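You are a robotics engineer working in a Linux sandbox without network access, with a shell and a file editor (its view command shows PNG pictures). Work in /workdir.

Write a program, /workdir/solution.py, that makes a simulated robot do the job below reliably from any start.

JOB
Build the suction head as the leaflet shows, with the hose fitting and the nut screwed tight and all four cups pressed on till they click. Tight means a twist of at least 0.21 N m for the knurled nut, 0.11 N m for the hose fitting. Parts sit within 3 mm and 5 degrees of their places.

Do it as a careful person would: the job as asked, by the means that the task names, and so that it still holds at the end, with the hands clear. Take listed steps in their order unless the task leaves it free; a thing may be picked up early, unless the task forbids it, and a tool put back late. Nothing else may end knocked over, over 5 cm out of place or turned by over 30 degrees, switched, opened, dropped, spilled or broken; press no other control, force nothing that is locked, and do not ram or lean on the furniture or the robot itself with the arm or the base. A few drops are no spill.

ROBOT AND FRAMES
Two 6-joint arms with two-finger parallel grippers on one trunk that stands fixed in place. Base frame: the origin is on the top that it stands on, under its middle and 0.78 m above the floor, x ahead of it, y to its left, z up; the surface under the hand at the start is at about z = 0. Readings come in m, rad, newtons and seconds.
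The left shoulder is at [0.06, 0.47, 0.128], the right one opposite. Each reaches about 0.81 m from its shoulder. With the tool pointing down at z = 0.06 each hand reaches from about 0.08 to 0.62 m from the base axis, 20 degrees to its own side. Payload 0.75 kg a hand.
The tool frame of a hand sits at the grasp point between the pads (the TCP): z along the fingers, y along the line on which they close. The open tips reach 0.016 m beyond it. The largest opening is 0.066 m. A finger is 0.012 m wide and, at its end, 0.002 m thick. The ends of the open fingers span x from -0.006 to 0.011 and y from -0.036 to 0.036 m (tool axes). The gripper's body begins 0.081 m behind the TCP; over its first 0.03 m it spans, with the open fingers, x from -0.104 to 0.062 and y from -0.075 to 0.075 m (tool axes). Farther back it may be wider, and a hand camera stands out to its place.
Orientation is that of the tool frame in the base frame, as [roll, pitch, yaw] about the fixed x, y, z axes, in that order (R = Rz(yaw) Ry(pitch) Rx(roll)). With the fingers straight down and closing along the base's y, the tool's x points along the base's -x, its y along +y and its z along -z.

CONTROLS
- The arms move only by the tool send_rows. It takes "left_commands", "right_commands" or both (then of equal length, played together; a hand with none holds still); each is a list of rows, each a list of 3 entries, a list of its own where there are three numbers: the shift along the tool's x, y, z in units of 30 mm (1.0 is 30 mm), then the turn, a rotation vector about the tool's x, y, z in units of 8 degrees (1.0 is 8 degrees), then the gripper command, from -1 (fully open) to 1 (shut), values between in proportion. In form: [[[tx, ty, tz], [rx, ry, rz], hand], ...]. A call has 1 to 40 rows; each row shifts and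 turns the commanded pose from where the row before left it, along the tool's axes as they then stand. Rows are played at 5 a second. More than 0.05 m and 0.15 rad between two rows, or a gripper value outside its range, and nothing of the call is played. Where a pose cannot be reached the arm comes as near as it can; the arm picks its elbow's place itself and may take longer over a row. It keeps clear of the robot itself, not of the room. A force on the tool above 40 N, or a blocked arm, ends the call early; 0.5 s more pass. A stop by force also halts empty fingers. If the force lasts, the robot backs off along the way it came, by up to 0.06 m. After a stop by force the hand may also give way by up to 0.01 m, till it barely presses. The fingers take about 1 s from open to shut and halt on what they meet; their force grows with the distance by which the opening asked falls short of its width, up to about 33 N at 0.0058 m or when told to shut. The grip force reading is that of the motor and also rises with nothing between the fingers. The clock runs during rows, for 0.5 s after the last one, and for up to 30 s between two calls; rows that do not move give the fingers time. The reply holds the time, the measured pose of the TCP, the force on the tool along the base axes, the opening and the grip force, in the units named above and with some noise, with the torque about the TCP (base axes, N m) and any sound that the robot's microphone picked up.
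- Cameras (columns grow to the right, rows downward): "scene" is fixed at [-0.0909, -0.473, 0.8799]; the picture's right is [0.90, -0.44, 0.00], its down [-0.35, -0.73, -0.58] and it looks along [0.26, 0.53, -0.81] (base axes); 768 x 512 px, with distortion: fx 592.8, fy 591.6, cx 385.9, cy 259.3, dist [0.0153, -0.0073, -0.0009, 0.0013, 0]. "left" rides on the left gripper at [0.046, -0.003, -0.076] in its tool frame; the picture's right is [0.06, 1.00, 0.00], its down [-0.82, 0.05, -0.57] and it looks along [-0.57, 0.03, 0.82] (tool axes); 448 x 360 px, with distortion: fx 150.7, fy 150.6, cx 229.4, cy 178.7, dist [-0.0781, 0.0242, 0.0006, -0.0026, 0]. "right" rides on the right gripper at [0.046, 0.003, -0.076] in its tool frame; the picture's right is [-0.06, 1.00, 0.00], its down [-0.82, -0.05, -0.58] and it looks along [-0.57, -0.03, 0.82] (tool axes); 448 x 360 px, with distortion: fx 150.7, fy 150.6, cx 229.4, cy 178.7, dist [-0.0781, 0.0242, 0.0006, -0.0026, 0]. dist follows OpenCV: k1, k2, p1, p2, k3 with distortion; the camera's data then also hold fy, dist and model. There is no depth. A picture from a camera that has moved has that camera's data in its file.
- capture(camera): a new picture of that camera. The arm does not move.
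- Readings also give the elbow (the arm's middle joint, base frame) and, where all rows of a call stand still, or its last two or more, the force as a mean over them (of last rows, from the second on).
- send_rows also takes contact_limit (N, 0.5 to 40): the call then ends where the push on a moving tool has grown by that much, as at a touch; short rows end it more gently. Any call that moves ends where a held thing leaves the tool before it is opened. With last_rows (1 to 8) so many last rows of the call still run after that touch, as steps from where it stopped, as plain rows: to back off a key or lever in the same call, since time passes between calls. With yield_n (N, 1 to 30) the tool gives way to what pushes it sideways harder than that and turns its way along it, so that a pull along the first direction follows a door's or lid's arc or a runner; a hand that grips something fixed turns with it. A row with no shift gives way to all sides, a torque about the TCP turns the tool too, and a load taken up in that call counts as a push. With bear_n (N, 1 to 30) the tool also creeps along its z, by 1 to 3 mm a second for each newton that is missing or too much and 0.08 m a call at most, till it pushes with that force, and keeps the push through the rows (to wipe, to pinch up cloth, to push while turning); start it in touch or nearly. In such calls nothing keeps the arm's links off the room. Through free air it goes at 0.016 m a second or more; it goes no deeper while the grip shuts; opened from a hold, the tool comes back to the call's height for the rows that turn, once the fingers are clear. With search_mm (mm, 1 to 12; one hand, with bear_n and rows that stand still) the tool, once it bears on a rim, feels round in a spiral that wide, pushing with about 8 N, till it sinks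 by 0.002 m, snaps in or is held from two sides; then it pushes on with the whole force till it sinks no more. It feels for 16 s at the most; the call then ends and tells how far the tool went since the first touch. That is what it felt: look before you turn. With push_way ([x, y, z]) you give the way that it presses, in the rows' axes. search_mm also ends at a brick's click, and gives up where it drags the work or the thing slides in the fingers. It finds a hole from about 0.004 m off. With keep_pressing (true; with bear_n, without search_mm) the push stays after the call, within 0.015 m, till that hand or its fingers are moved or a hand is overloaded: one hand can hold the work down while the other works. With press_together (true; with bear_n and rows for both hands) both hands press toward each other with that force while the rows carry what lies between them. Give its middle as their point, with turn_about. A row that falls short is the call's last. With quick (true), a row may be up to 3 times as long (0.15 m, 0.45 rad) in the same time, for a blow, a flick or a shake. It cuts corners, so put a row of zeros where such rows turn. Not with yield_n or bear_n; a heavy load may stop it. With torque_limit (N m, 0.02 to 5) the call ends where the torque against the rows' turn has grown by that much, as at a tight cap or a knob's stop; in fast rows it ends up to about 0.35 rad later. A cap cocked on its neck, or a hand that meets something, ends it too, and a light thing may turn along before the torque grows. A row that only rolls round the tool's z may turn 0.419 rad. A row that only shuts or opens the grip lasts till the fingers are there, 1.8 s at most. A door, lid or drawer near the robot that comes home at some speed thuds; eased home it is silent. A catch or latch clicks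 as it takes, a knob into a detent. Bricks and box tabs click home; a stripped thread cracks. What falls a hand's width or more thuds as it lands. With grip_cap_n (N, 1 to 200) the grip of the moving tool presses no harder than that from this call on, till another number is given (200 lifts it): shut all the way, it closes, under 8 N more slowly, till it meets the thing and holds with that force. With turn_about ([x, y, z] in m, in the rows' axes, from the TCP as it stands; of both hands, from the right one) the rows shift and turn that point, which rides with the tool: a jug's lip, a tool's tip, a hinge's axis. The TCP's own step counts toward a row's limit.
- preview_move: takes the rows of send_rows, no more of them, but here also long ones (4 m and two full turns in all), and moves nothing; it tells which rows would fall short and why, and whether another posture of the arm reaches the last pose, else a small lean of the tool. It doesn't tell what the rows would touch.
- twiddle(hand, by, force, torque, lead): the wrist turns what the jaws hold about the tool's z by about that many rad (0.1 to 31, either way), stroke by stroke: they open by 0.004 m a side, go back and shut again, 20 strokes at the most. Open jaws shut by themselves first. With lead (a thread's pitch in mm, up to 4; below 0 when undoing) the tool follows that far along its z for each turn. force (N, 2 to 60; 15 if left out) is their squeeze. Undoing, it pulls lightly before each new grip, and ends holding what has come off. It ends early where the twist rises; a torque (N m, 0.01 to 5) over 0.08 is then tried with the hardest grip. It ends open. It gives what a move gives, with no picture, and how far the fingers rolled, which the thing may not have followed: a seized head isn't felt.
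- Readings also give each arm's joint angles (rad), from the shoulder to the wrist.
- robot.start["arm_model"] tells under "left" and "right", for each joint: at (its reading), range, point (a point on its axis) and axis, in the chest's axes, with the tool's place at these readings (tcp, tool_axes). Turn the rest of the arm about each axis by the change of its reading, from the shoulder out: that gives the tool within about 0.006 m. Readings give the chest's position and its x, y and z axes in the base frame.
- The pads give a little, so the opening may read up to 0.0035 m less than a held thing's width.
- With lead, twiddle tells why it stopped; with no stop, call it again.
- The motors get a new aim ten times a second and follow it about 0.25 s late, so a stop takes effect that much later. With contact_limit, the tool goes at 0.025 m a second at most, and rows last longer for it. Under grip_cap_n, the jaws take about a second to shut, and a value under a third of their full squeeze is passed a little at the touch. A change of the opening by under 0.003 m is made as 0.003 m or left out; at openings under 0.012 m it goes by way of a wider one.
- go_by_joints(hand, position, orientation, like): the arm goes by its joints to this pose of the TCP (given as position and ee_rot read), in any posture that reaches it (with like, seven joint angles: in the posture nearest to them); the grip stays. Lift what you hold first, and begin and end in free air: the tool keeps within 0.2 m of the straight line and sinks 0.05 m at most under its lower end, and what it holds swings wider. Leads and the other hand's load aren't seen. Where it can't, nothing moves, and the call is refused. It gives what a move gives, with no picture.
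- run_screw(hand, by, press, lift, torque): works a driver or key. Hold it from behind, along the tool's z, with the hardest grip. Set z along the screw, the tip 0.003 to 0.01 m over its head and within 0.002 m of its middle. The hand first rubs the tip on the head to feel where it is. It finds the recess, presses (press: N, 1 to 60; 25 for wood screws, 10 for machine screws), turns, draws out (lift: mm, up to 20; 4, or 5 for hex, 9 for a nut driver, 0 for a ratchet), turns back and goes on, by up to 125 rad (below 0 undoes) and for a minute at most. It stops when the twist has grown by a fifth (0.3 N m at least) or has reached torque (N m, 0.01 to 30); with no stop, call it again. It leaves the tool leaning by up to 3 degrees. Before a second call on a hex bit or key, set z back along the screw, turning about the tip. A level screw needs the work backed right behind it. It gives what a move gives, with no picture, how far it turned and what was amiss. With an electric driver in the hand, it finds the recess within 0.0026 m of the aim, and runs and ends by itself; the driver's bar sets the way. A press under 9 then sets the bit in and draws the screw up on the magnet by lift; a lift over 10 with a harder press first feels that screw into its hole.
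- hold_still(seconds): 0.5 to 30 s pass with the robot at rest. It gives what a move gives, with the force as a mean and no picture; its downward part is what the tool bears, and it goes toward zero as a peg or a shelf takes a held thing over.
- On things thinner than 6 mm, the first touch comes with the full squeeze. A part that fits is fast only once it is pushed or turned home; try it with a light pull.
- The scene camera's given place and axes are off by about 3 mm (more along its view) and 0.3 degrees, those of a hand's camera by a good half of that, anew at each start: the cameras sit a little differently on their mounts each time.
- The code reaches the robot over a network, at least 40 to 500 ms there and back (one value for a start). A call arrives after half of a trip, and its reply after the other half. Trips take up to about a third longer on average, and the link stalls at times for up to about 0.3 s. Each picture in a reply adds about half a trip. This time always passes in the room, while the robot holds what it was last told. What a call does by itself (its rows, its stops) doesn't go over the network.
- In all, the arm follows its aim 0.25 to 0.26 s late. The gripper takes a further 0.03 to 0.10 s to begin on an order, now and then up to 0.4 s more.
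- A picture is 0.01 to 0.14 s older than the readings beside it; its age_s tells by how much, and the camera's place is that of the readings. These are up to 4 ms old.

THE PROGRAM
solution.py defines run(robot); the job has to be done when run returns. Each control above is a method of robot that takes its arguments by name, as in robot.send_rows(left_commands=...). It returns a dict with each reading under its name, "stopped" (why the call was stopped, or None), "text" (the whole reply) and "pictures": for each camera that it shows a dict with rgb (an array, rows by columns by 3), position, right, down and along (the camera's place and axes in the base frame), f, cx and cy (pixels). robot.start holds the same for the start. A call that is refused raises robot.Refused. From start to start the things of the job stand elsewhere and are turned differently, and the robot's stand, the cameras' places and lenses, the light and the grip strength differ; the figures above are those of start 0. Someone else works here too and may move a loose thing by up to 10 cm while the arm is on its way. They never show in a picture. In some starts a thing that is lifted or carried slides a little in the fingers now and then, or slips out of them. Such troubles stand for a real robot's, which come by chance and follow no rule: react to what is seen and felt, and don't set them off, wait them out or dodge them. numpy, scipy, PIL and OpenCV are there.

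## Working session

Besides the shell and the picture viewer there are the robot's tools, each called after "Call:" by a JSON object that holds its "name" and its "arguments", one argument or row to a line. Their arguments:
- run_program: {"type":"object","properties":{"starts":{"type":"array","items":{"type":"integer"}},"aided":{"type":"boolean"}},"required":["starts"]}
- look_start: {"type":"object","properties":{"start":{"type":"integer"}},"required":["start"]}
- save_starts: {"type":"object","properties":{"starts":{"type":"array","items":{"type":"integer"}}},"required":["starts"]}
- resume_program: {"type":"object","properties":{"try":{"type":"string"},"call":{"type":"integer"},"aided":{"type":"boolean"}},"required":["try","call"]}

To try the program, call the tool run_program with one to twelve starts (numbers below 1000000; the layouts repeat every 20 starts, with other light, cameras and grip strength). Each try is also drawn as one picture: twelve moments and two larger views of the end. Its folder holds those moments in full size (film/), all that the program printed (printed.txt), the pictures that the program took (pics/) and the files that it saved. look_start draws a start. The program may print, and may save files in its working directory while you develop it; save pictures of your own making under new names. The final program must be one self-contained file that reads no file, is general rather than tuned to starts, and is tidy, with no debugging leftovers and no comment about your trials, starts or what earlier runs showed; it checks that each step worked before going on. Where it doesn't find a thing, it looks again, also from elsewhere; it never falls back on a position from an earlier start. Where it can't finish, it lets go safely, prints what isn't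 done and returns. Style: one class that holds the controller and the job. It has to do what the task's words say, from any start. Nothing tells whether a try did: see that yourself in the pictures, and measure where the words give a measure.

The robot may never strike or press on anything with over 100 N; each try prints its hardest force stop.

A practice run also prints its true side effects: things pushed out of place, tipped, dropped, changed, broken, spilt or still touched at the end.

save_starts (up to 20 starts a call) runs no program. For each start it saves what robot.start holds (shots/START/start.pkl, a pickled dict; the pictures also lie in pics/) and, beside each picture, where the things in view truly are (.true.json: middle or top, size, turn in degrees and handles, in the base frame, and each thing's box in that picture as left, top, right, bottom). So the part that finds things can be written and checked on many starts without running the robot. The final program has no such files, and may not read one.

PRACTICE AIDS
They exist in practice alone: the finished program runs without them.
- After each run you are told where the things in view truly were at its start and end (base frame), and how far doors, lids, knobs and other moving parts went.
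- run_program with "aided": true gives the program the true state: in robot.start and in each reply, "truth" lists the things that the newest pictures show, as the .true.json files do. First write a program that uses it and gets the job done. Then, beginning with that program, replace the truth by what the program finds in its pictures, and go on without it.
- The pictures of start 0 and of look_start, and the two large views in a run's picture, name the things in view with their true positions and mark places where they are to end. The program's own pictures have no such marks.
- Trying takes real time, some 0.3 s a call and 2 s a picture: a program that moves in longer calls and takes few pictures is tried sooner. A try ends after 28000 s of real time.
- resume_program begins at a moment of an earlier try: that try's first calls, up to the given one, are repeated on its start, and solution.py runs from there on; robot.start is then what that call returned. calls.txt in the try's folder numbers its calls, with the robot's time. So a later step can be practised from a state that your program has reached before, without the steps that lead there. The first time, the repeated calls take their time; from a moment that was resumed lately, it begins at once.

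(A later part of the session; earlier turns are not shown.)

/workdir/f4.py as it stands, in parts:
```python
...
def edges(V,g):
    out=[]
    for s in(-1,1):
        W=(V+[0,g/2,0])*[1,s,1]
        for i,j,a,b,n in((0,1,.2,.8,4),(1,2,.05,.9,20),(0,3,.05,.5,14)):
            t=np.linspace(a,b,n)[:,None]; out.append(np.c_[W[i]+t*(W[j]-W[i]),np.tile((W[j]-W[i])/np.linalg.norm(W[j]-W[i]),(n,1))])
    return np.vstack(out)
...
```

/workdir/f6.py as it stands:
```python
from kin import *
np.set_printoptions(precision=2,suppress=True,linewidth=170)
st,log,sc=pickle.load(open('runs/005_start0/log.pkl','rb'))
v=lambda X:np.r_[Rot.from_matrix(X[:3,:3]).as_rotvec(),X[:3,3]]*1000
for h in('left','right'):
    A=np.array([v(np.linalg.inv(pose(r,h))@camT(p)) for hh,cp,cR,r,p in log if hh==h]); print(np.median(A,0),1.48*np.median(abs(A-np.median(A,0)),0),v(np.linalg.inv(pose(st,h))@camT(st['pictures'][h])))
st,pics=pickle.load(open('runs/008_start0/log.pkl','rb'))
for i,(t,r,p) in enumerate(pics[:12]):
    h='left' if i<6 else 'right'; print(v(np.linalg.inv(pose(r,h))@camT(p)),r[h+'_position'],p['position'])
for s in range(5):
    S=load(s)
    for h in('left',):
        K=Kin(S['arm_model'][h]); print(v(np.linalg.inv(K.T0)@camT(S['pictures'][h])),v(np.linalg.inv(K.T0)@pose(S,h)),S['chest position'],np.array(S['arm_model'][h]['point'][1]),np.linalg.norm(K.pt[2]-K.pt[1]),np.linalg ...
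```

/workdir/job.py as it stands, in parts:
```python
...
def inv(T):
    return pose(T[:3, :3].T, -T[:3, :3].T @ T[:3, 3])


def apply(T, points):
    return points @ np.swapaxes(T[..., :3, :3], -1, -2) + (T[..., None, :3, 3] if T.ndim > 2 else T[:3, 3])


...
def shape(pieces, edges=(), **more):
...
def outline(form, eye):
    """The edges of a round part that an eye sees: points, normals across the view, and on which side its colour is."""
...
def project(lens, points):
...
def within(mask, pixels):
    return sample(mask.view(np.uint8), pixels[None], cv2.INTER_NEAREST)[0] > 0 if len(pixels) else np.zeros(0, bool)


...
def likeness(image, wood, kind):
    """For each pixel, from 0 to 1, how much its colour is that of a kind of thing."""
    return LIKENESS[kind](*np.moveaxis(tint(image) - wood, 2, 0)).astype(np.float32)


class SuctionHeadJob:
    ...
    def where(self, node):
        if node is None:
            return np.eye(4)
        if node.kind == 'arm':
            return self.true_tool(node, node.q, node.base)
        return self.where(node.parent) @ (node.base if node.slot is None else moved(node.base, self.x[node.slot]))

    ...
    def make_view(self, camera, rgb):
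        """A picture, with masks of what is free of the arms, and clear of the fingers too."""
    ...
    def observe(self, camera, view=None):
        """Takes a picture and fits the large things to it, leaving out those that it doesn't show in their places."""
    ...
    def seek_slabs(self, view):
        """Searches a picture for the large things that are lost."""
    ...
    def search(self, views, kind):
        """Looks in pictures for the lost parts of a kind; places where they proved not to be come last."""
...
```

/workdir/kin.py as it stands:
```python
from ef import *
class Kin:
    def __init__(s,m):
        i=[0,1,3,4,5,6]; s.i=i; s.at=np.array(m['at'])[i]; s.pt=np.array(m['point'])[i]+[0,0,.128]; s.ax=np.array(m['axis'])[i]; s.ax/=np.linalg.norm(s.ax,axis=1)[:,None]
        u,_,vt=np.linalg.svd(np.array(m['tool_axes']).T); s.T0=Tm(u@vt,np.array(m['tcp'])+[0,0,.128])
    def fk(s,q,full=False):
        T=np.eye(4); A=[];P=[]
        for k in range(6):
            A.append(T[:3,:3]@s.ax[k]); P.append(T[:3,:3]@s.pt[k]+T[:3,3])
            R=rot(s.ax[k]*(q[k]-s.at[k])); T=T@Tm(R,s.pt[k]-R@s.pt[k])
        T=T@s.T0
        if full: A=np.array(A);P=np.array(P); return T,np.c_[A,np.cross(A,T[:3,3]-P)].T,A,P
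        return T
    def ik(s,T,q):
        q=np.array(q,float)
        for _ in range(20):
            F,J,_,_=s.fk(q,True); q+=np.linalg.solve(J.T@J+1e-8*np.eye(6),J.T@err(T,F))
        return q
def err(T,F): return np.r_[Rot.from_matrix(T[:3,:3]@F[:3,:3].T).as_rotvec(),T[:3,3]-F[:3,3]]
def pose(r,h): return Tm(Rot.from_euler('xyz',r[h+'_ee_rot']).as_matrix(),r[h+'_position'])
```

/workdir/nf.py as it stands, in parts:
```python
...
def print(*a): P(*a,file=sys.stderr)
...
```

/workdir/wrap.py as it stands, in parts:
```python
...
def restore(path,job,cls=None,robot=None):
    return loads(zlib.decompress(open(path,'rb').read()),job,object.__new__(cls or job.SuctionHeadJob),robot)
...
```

View /workdir/v/a.png

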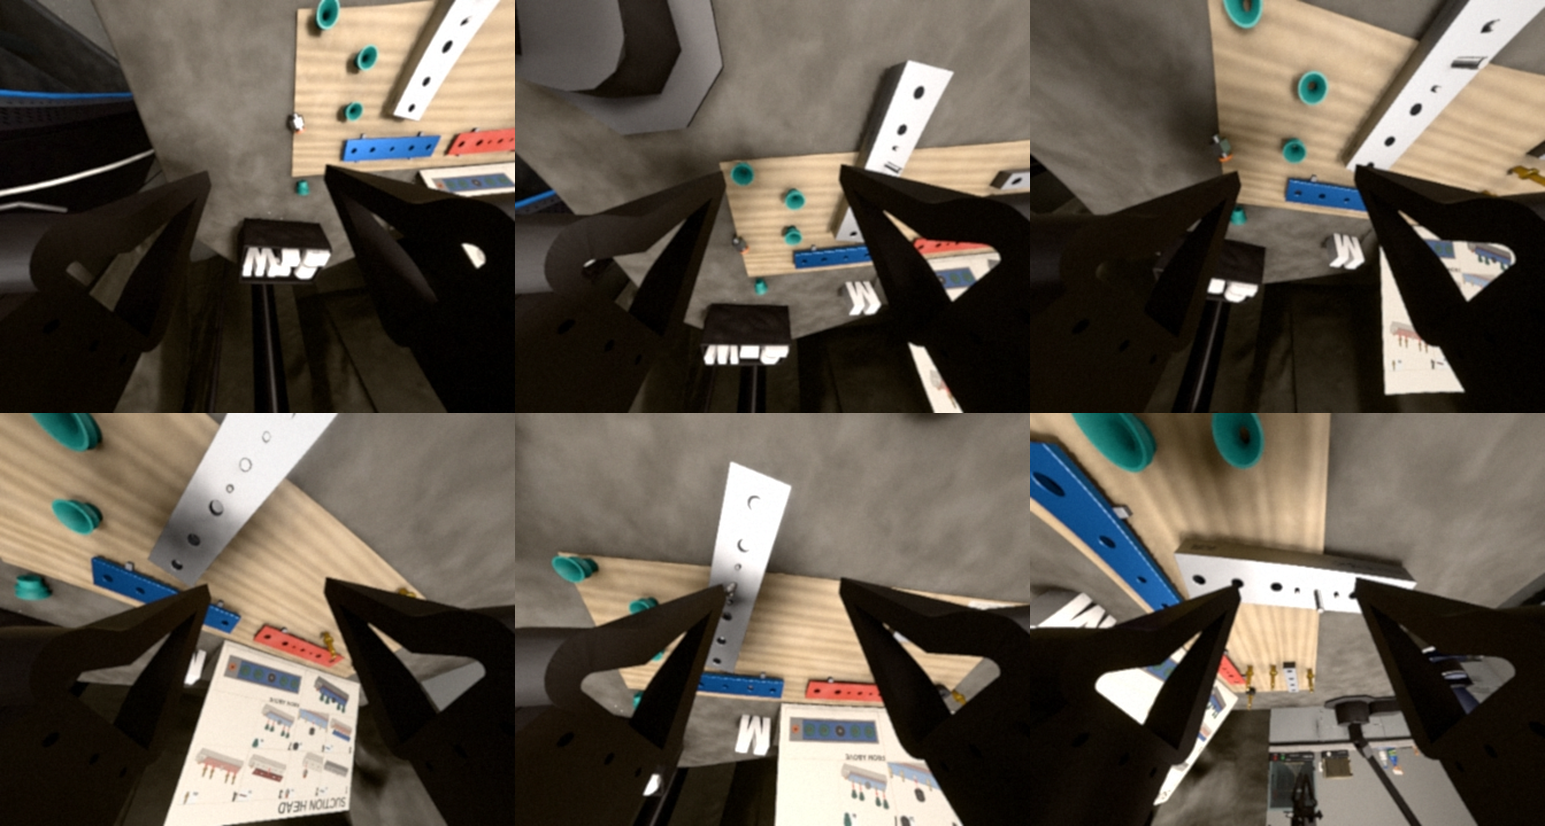

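```bash
cd /workdir; cat > vw.py <<'E'
import sys,glob,re,job,wrap,numpy as np,os
from job import *
np.set_printoptions(precision=2,suppress=True,linewidth=200)
def views(run,a,b):
    """replays observe() for pictures a..b; gives the last state and the views"""
    out=[]
    pics=sorted(glob.glob(f'runs/{run}/pics/*.png'))
    for f in sorted(glob.glob(f'runs/{run}/st/[0-9]*_*.pkl')):
        n,cam=re.search(r'(\d+)_(\w+)\.pkl',f).groups(); n=int(n)
        if not a<=n<=b: continue
        J=wrap.restore(f,job); c=J.scene if cam=='scene' else [x for x in J.arms if x.name==cam][0].camera
        p=[p for p in pics if p.endswith(f'_{cam}.png') and abs(int(os.path.basename(p).split('_')[0])-n-OFF)<1]
        if not p: print('no pic',n,cam); continue
        v=J.make_view(c,cv2.imread(p[0])[...,::-1].copy()); v=J.observe(c,J.seek_slabs(v)); v.n=n; out.append(v)
    return J,out
OFF=0
E
ls runs/033_start72/st | head -22 | tr '\n' ' '; ls runs/033_start72/pics | grep png | head -30 | tr '\n' ' '; head -12 runs/033_start72/calls.txt | cut -c1-80; grep -n "OFF\|pics" f6.py f5.py | head
```

```text
006_scene.pkl 008_left.pkl 010_left.pkl 012_left.pkl 014_left.pkl 016_left.pkl 019_right.pkl 021_right.pkl 023_right.pkl 025_right.pkl 027_right.pkl 029_scene.pkl 031_left.pkl 033_left.pkl 035_left.pkl 037_left.pkl 039_left.pkl 042_right.pkl 044_right.pkl 046_right.pkl 048_right.pkl 050_right.pkl 000_left.png 000_right.png 000_scene.png 007_scene.png 009_left.png 012_left.png 014_left.png 016_left.png 019_left.png 023_right.png 025_right.png 027_right.png 030_right.png 032_right.png 035_scene.png 037_left.png 039_left.png 042_left.png 044_left.png 047_left.png 051_right.png 053_right.png 055_right.png 058_right.png 060_right.png 066_right.png 069_right.png 072_right.png 075_right.png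 083_right.png 1 1.1 s hold_still
2 1.9 s go_by_joints
3 3.5 s send_rows
4 4.3 s go_by_joints
5 5.7 s send_rows
6 5.8 s capture
7 9.3 s send_rows
8 9.4 s capture
9 11.0 s send_rows
10 11.1 s capture
11 13.1 s send_rows
12 13.2 s capture
f6.py:7:st,pics=pickle.load(open('runs/008_start0/log.pkl','rb'))
f6.py:8:for i,(t,r,p) in enumerate(pics[:12]):
```

```bash
cd /workdir; cat > vw.py <<'E'
import sys,glob,re,job,wrap,numpy as np,os
from job import *
np.set_printoptions(precision=2,suppress=True,linewidth=200)
def pairs(run):
    pics=[p for p in sorted(glob.glob(f'runs/{run}/pics/*.png'),key=lambda p:int(os.path.basename(p).split('_')[0])) if '/000_' not in p]
    st=sorted(glob.glob(f'runs/{run}/st/[0-9]*_*.pkl'),key=lambda p:int(os.path.basename(p).split('_')[0]))
    return [(int(os.path.basename(f).split('_')[0]),f,p) for f,p in zip(st,pics)]
def views(run,a,b):
    """replays observe() for pictures a..b; gives the last state and the views"""
    out=[]
    for n,f,p in pairs(run):
        if not a<=n<=b: continue
        cam=re.search(r'_(\w+)\.pkl',os.path.basename(f)).group(1); assert cam in p,(f,p)
        J=wrap.restore(f,job); c=J.scene if cam=='scene' else [x for x in J.arms if x.name==cam][0].camera
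        v=J.make_view(c,cv2.imread(p)[...,::-1].copy()); v=J.observe(c,J.seek_slabs(v)); v.n=n; out.append(v)
    return J,out
def crop(J,v,point,half=30,k=4,kind=None,things=()):
    C=J.where(J.board)@v.eye; loc=apply(inv(C),point); px=project(v.lens,loc)
    if loc[2]<.02 or not within(v.free,px[None])[0]: return None
    im=(v.image[...,::-1]*255).astype(np.uint8); M=np.array([[k,0,k*(half-px[0])],[0,k,k*(half-px[1])]],float)
    out=cv2.warpAffine(im,M,(2*half*k,2*half*k),flags=cv2.INTER_CUBIC)
    for t in things:
        T=J.where(t) if not isinstance(t,tuple) else t[1]; f=t.shape if not isinstance(t,tuple) else t[0]
        pts=outline(f,apply(inv(T),C[:3,3]))[0] if hasattr(f,'profile') else f.edges[:,:3]
        for q in project(v.lens,apply(inv(C)@T,pts)): cv2.circle(out,tuple(int(x) for x in M@[*q,1]),1,(255,0,255),-1)
    cv2.putText(out,str(v.n),(3,14),0,.5,(0,255,0),1)
    if kind:
        l=cv2.warpAffine((likeness(v.image,v.wood,kind)*255).astype(np.uint8),M,out.shape[:2]); out=np.vstack([out,cv2.cvtColor(l,8)])
    return out
def row(ims,n=8):
    ims=[i for i in ims if i is not None][:n]; return np.hstack(ims+[ims[0]*0]*(n-len(ims)))
E
python3 - <<'E'
from vw import *
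J,V=views('033_start72',29,50)
print(J.where(J.gasket)[:3,3])
a=row([crop(J,v,np.array([.386,.1145,.018]),25,4,'fitting',[J.gasket]) for v in V]); b=row([crop(J,v,np.array([.37,-.39,.017]),25,4,'fitting') for v in V])
cv2.imwrite('v/a.png',np.vstack([a,b]))
E
```

```text
[0.41 0.06 0.01]
```

View /workdir/v/a.png

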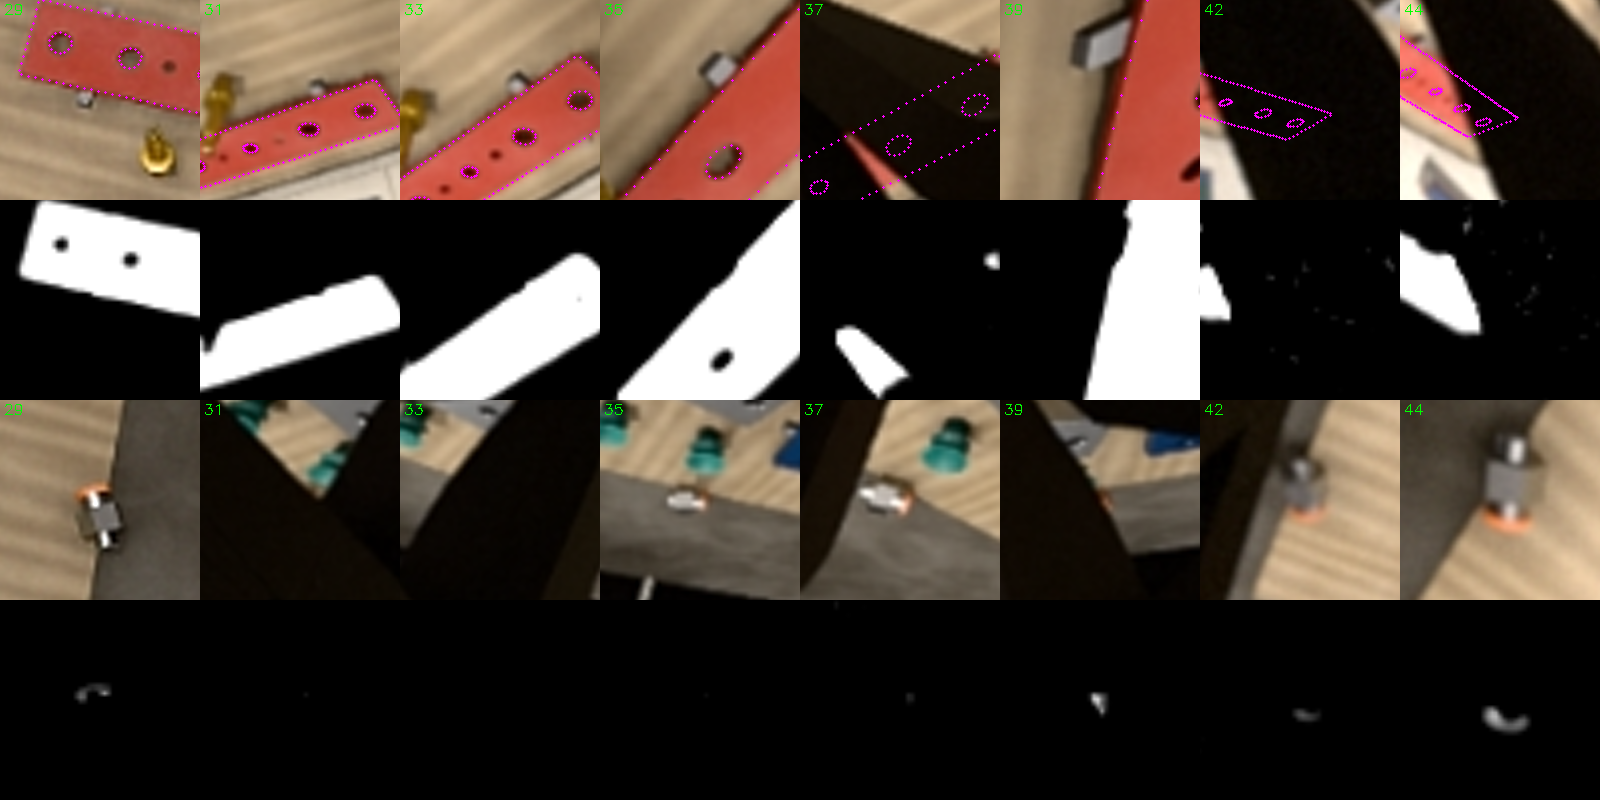

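```bash
cd /workdir; ls; wc -l src/*.py; cat build.sh; cat src/c_parts.py
```

```text
__pycache__
build.sh
c1.py
c2.py
c3.py
c4.py
dev.py
dry.py
dv.py
ed.py
ef.py
f1.py
f2.py
f3.py
f4.pkl
f4.py
f5.py
f6.py
full.py
job.py
k1.pkl
k1.py
k2.pkl
k2.py
k3.py
kin.py
lay.py
lg.py
m1.py
mont.py
nf.py
p1.py
pics
plot.py
pr1.py
runs
s1.py
s10.py
s2.py
s3.py
s4.py
s5.py
s6.py
s7.py
s8.py
s9.py
shots
solution.py
src
src_029
src_030
start0
t1.py
t10.py
t11.py
t2.py
t3.py
t4.py
t5.py
t6.py
t7.py
t8.py
t9.py
tl.py
top.py
tr.py
v
vw.py
wrap.py
   391 src/a_head.py
   329 src/b_core.py
    84 src/c_find.py
   130 src/c_parts.py
   211 src/d_move.py
   183 src/e_look.py
   302 src/f_plan.py
   295 src/g_job.py
  1925 total
#!/bin/bash
cd /workdir; cat src/*.py > job.py

    # ------------------------------------------------------------ finding the small parts

    def patches(self, views, kind, point, ignore=()):
        """The surroundings of a point in those views that show it, the nearest first."""
        result = []
        for view in views:
            C = self.where(self.board) @ view.eye
            local = apply(inv(C), point)
            pixel = project(view.lens, local)
            half = int(12 + 70 * MM * view.lens.fx / max(local[2], 0.05))
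            low = np.maximum(np.round(pixel).astype(int) - half, 0)
            crop = np.s_[low[1]:low[1] + 2 * half, low[0]:low[0] + 2 * half]
            if local[2] > 0.04 and within(view.clear, pixel + [[0, 0], [-6, 0], [6, 0], [0, -6]]).any():
                image, clear = view.image[crop], view.clear[crop]
                lens = Record(**{**vars(view.lens), 'cx': view.lens.cx - low[0], 'cy': view.lens.cy - low[1]})
                others = [(t.shape, inv(self.where(t))) for t in self.things if t not in ignore]
                others = [(form, back) for form, back in others
                          if hides(form, apply(back, C[:3, 3]), apply(back, point + AROUND), 4 * MM).any()]
                result.append(Record(back=inv(C), eye=C[:3, 3], lens=lens, clear=clear, others=others, image=image,
                                     scale=view.lens.fx / norm(local), fields={},
                                     field=edge_field(image, likeness(image, view.wood, kind)) * clear[..., None]))
        return sorted(result, key=lambda patch: -patch.scale)[:5]

    @staticmethod
    def evidence(patch, form, T, poses, sigma):
        """How many pixels of edge a patch shows where a part would have them, for poses near T; and of how many."""
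        points, normals, side = outline(form, apply(inv(T), patch.eye))
        world = apply(T, points)
        pixels = project(patch.lens, apply(patch.back, world))
        seen = within(patch.clear, pixels)
        for other, back in patch.others:
            seen &= ~hides(other, apply(back, patch.eye), apply(back, world), -0.5 * MM)
        if not seen.any():
            return np.zeros(len(poses)), 0
        points, normals, side, pixels = points[seen], normals[seen], side[seen], pixels[seen]
        tangents = np.cross(unit(apply(inv(T), patch.eye) - points), normals)
        along = (project(patch.lens, apply(patch.back @ T, points + 0.1 * MM * tangents)) - pixels) * 25
        nx, ny = (unit(along)[:, ::-1] * [-1, 1]).T
        weights = norm(along)[:, None] * np.c_[nx * nx - ny * ny, 2 * nx * ny, side * nx, side * ny]
        if sigma not in patch.fields:
            patch.fields[sigma] = blur(patch.field, sigma) if sigma else patch.field
        found = sample(patch.fields[sigma], project(patch.lens, apply(patch.back @ poses, points)))
        return np.einsum('npc,pc->n', found, weights), norm(along) @ (1 + abs(side))

    def match(self, patches, form, T, sigma, rounds, ignore=None):
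        """Searches round a pose for the one that fits best; sigma is given in the part's own axes.

        Unless ignore is None the part has to rest on something. Gives the evidence, its share and the pose.
        """
        chance = np.random.default_rng(0)
        middle = form.middle
        root = sigma if sigma.ndim > 1 else np.diag(sigma)
        mean, cover, best = np.zeros(6), np.eye(6), T
        for width in rounds + (None,):
            tries = chance.multivariate_normal(mean, cover, 160) if width is not None else mean[None]
            steps = tries @ root.T
            poses = np.tile(np.eye(4), (len(tries), 1, 1))
            poses[:, :3, :3] = Rotation.from_rotvec(steps[:, :3]).as_matrix() @ T[:3, :3]
            poses[:, :3, 3] = apply(T, middle) + steps[:, 3:] - poses[:, :3, :3] @ middle
            found = [self.evidence(patch, form, best, poses, width and round(width * MM * patch.scale, 1)) for patch in patches]
            total = sum(f[1] for f in found) + 1e-9
            merit = sum(f[0] for f in found) - 0.003 * total * (tries ** 2).sum(1)
            if ignore is not None:
                merit -= 0.015 * total * np.maximum(abs(self.clearance(poses, form.skin, ignore)) / MM - 1, 0)
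            if width is None:
                return merit[0] - 0.15 * total, merit[0] / total, poses[0]
            elite = tries[np.argsort(-merit)[:16]]
            mean, cover = elite[:8].mean(0), 0.15 * cover + np.cov(elite.T) + 0.01 ** 2 * np.eye(6)
            step = root @ mean
            best = moved(T @ pose(p=middle), step) @ pose(p=-middle)

    def fit_part(self, views, kind, point, ignore, guess=None, reach=5.0):
        """The pose of a part whose colour is seen at a point, out of all ways in which it can stand or lie."""
        form = SHAPES[kind]
        patches = self.patches(views, kind, point, ignore)
        middle = form.coloured.middle
        starts = [] if guess is None else [guess]
        for tilt in form.rests:
            for yaw in range(0, 360, 30) if tilt % 180 else (0, 30) if kind == 'fitting' else (0,):
                T = pose(rot(EZ * yaw * DEG) @ rot(EY * tilt * DEG))
                starts.append(self.dropped(form, shifted(T, point - apply(T, middle)), ignore))
        tries = []
        for T in starts:
            upright = abs(T[2, 2]) > 0.9999
            sigma = spread([0, 0, 10] if upright else 10, [reach, reach, 3])
            tries.append((self.match(patches[:3], form, T, sigma, (3, 2), ignore), upright))
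        results = []
        for (_, _, T), upright in sorted(tries, key=lambda t: -t[0][0] * (1 + t[1]))[:4]:
            if upright:
                T, sigma = self.dropped(form, T, ignore), spread([0, 0, 10], [2, 2, 0])
            else:
                sigma = spread(7, 3)
            merit, share, T = self.match(patches, form, T, sigma, (2, 1.5, 1, 0, 0, 0), ignore)
            results.append((merit * (1.12 if upright else 1), share, T))
        return max(results, key=lambda result: result[0])

    def dropped(self, form, T, ignore):
        """A pose raised or lowered till the part rests on what is under it."""
        poses = np.array([shifted(T, EZ * (z - apply(T, form.skin)[:, 2].min())) for z in np.arange(0, 0.08, MM)])
        points = form.skin * [0.3, 0.3, 1] if abs(T[2, 2]) > 0.9999 else form.skin
        return poses[np.argmax(self.clearance(poses, points, ignore) > -0.3 * MM)]

    def spots(self, views, kind, known):
        """Places where the views agree on the colour of a kind of part, apart from the known things."""
        axes = np.arange(0.0, 0.62, 4 * MM), np.arange(-0.56, 0.56, 4 * MM)
        heights = (0.012, 0.022, 0.034, 0.05)
        grid = np.stack(np.meshgrid(*axes, heights), -1).reshape(len(axes[1]), -1, 3)
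        found, count = 0, 1.0
        for view in views:
            back = inv(self.where(self.board) @ view.eye)
            local = apply(back, grid)
            pixels = np.where(local[..., 2:] > 0.03, project(view.lens, local), -9)
            hulls = [apply(back @ self.where(t), p.points) for t in known for p in t.shape.pieces]
            valid = (view.clear & ~silhouette(view, hulls, 2)).astype(np.float32)
            colour = likeness(view.image, view.wood, kind) * valid
            found += sample(blur(cv2.dilate(colour, np.ones((3, 3))), 1), pixels)
            count += sample(valid, pixels)
        volume = blur((found / count).reshape(len(axes[1]), len(axes[0]), -1), 0.8 if kind == 'fitting' else 1.5)
        volume -= 2 * blur(volume, 8) * (kind == 'nut')
        best = volume.max(2)
        rows, columns = np.nonzero((best == cv2.dilate(best, np.ones((9, 9)))) & (best > 0.04))
        order = np.argsort(-best[rows, columns])
        cells, result = np.stack(np.meshgrid(*axes), -1), []
        for r, c in zip(rows[order][:12], columns[order][:12]):
            level = volume[r, c].argmax()
            labels = cv2.connectedComponents((volume[..., level] > 0.4 * best[r, c]).view(np.uint8))[1]
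            blob = (labels == labels[r, c]) & (norm(cells - cells[r, c]) < 1.1 * SHAPES[kind].high[2])
            result.append((np.r_[np.average(cells[blob], 0, best[blob]), heights[level]], best[r, c]))
        return result
```

```bash
cd /workdir; cat src/e_look.py
```

```text
    # ------------------------------------------------------------ looking

    def observe(self, camera, view=None):
        """Takes a picture and fits the large things to it, leaving out those that it doesn't show in their places."""
        view = view or self.snap(camera)
        arm = camera.parent
        if arm is not None and arm.held is None and camera.checks < 3:
            before = self.x.copy(), self.P
            (_, share), = self.fit(Record(**{**vars(view), 'clear': view.free, 'maps': {}}), [arm.fingers])
            if share > 0.7:
                camera.checks += 1
            else:
                self.x, self.P = before
        things = [thing for thing in self.slabs if not thing.lost]
        view.scores = dict.fromkeys(self.slabs, (0, 0.0))
        while things:
            before = self.x.copy(), self.P
            scores = self.fit(view, things)
            view.scores.update(zip(things, scores))
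            misfit = [(0.55 - share) * min(count, 60) for count, share in scores]
            if max(misfit) <= 0:
                break
            self.x, self.P = before
            things.pop(np.argmax(misfit))
        view.eye = self.between(self.board, camera)
        self.take_white(view)
        view.maps = {}
        self.note('   seen', *[f'{t.kind} {count}:{share:.2f}' for t, (count, share) in view.scores.items()])
        return view

    def check(self, arm, *things):
        """Takes a picture, and fails where it shows that one of the things is not where it should be."""
        view = self.observe(arm.camera)
        for thing in things:
            if thing in self.parts:
                size, share, _ = self.shown([view], thing, spread(1, 1.2))
                there = size < 60 or share > 0.15
            else:
                there = self.confirm(view, thing)
            if not there:
                if thing.seat is not None and not thing.fast:
                    thing.aim, thing.seat = thing.seat, None
                raise RuntimeError(f'the {thing.kind} is not where it was')
        return view

    def shown(self, views, part, sigma):
        """The length of a part's edges in pictures, the share of them that is seen, and the pose that fits."""
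        patches = self.patches(views, part.kind, self.colour_spot(part), [part])
        _, share, T = self.match(patches, part.shape, self.where(part), sigma, (1.5, 1, 0, 0))
        size = sum(self.evidence(patch, part.shape, T, T[None], 0)[1] for patch in patches)
        self.note('   shows', part.kind, round(size), round(share, 2), step_to(T, self.where(part))[3:] * 1000)
        return size, share, T

    def confirm(self, view, thing):
        """Whether a picture allows that a large thing is at its place, or near it."""
        count, share = view.scores[thing]
        if count < 30 or share > 0.5:
            return True
        before = self.x.copy(), self.P.copy()
        self.loosen(thing, spread([3, 3, 3], [6, 6, 3]) if thing.parent.kind == 'arm' else spread([0.5, 0.5, 3], [6, 6, 0.5]))
        (count, share), = self.fit(view, [thing])
        self.note('   refit', thing.kind, count, share)
        if share < 0.65:
            self.x, self.P = before
        return share >= 0.65

    def viewpoint(self, arm, point, side, ignore):
        """The best tool pose for a close look at a point; side sets the camera off to one side."""
        yaw, tilt, span = (a.ravel() for a in np.meshgrid(np.arange(-180, 180, 15) * DEG, np.arange(-10, 41, 10) * DEG,
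                                                           [0.125, 0.15, 0.18, 0.23]))
        poses = np.tile(np.eye(4), (len(yaw), 1, 1))
        R = poses[:, :3, :3] = turns(2, yaw) @ DOWN @ turns(1, -tilt)
        eyes = point - span[:, None] * (R @ unit(np.array([-0.1, side, 1])))
        poses[:, :3, 3] = eyes - R @ arm.camera.base[:3, 3]
        q, comfort = self.comfort(arm, poses)
        merit = np.minimum(comfort, 0.25) - 4 * span - 0.3 * abs(tilt) - 0.15 * abs(q - arm.q).max(1) - self.doubt(poses)
        for thing in self.things:
            if thing not in ignore:
                back = inv(self.where(thing))
                merit -= 0.5 * hides(thing.shape, apply(back, point), apply(back, eyes), 3 * MM)
        for k in np.argsort(-np.where(comfort > 0.1, merit, -9))[:150]:
            if comfort[k] > 0.1 and self.hand_clearance(poses[k:k + 1], OPEN)[0] > 0.015:
                return poses[k]
        raise RuntimeError('a place cannot be looked at')

    def nearest_arm(self, thing):
        return min(self.arms, key=lambda arm: norm(arm.shoulder - self.where(thing)[:3, 3]))

    def close_looks(self, arm, point, ignore):
        views = []
        self.make_way(arm)
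        arm.asked = OPEN
        for side in (-0.35, 0.35):
            self.travel(arm, self.viewpoint(arm, point, side, ignore))
            views.append(self.observe(arm.camera))
        return views

    def survey(self, attempt):
        """Pictures of the whole work area from all cameras; each attempt takes them from other places."""
        for arm in self.arms:
            arm.asked = OPEN
            self.park(arm)
        views = [self.overview()]
        middle = 0 if self.board.lost else self.where(self.board)[1, 3]
        for arm in self.arms:
            side = np.sign(arm.shoulder[1])
            for x, y, z, yaw, tilt in SURVEY:
                T = pose(rot(EZ * side * (yaw - 30 * (attempt % 3)) * DEG) @ DOWN @ rot(-EY * tilt * DEG),
                         [x, side * (y + 0.05 * (attempt % 2)) + middle, z + 0.015 * (attempt % 3)])
                if self.comfort(arm, T)[1] > 0.06 and self.hand_clearance(T[None], OPEN)[0] > 0.01:
                    self.travel(arm, T)
                    views.append(self.observe(arm.camera, self.seek_slabs(self.snap(arm.camera))))
            self.park(arm)
        return views

    def overview(self):
        return self.observe(self.scene, self.seek_slabs(self.snap(self.scene)))

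    def seek_slabs(self, view):
        """Searches a picture for the large things that are lost."""
        for thing, heights, sigma in ((self.board, [6], spread([0.05, 0.05, 1], [6, 6, 0.1])),
                                      (self.gasket, [17], spread([0.1, 0.1, 2], [6, 6, 0.2])),
                                      (self.plate, [22], spread([0.1, 0.1, 2], [6, 6, 0.2])),
                                      (self.block, [37], spread([3, 3, 2], [6, 6, 3]))):
            if thing.lost and (thing is self.board or not self.board.lost):
                if thing.misses and thing in (self.gasket, self.plate):
                    heights, sigma = np.array([6, 14, 30]) + thing.shape.high[2] / MM, spread([5, 5, 3], 6)
                merit = self.find_slab(view, thing, np.array(heights) * MM, sigma)
                self.note('seek', thing.kind, view.camera.name, merit, self.where(thing)[:3, 3] * 1000)
                if thing is not self.board:
                    self.loosen(thing, spread(0.3, 1.0))
        return view

    def search(self, views, kind):
        """Looks in pictures for the lost parts of a kind; places where they proved not to be come last."""
        lost = [part for part in self.parts if part.kind == kind and part.lost]
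        known = [t for t in self.things if t.kind in ('backdrop', 'trunk', 'foot') or t in self.parts and not t.lost]
        known += dict(nut=self.slabs[1:], fitting=[self.gasket]).get(kind, [])
        misses = [T[:3, 3] for part in lost for T in part.misses]
        found = []
        for point, strength in self.spots(views, kind, known)[:len(lost) + (1 if kind in ('stem', 'cup') else 4)] if lost else ():
            merit, share, T = self.fit_part(views, kind, point, lost)
            self.note('spot', kind, point * 1000, round(strength, 2), round(merit), round(share, 2), round(angle(T[:3, 2], EZ) / DEG))
            if share * strength ** 0.3 > 0.1:
                found.append((share * strength ** 0.3 * 0.3 ** sum(norm(T[:3, 3] - miss) < 0.015 for miss in misses), T))
        for _, T in sorted(found, key=lambda item: -item[0]):
            taken = [part for part in self.parts if not part.lost
                     and distance(part.shape, apply(inv(self.where(part)) @ T, SHAPES[kind].skin)).min() < -2 * MM]
            if lost and not taken:
                part = lost.pop()
                part.parent, part.base, part.lost = self.board, inv(self.where(self.board)) @ T, False

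    def colour_spot(self, part):
        return apply(self.where(part), part.shape.coloured.middle)

    def inspect(self, thing):
        """Takes two close looks at a loose thing and corrects its pose. Tells whether it is there."""
        arm = self.nearest_arm(thing)
        if thing in self.slabs:
            self.loosen(thing, spread([0.3, 0.3, 1], [2, 2, 0.3]))
            views = self.close_looks(arm, self.where(thing)[:3, 3], [thing])
            return self.confirm(views[-1], thing) and max(view.scores[thing][0] for view in views) > 30
        views = self.close_looks(arm, self.colour_spot(thing), [thing])
        merit, share, T = self.fit_part(views, thing.kind, self.colour_spot(thing), [thing], self.where(thing))
        self.note('inspect', thing.kind, round(merit), round(share, 2), T[:3, 3] * 1000, step_to(T, self.where(thing))[3:] * 1000, round(angle(T[:3, 2], EZ) / DEG))
        thing.base = inv(self.where(thing.parent)) @ T
        return share > 0.24 - 0.03 * len(thing.misses)

    def locate(self, thing):
        """Makes sure of where a loose thing is; if it is not there, searches for it from more and more places."""
        for attempt in range(5):
            if not thing.lost:
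                if self.inspect(thing):
                    return
                self.lose(thing)
            views = self.survey(attempt)
            if thing in self.parts:
                self.search(views, thing.kind)
        raise RuntimeError(f'the {thing.kind} was not found')

    def note(self, *words):
        pass
```

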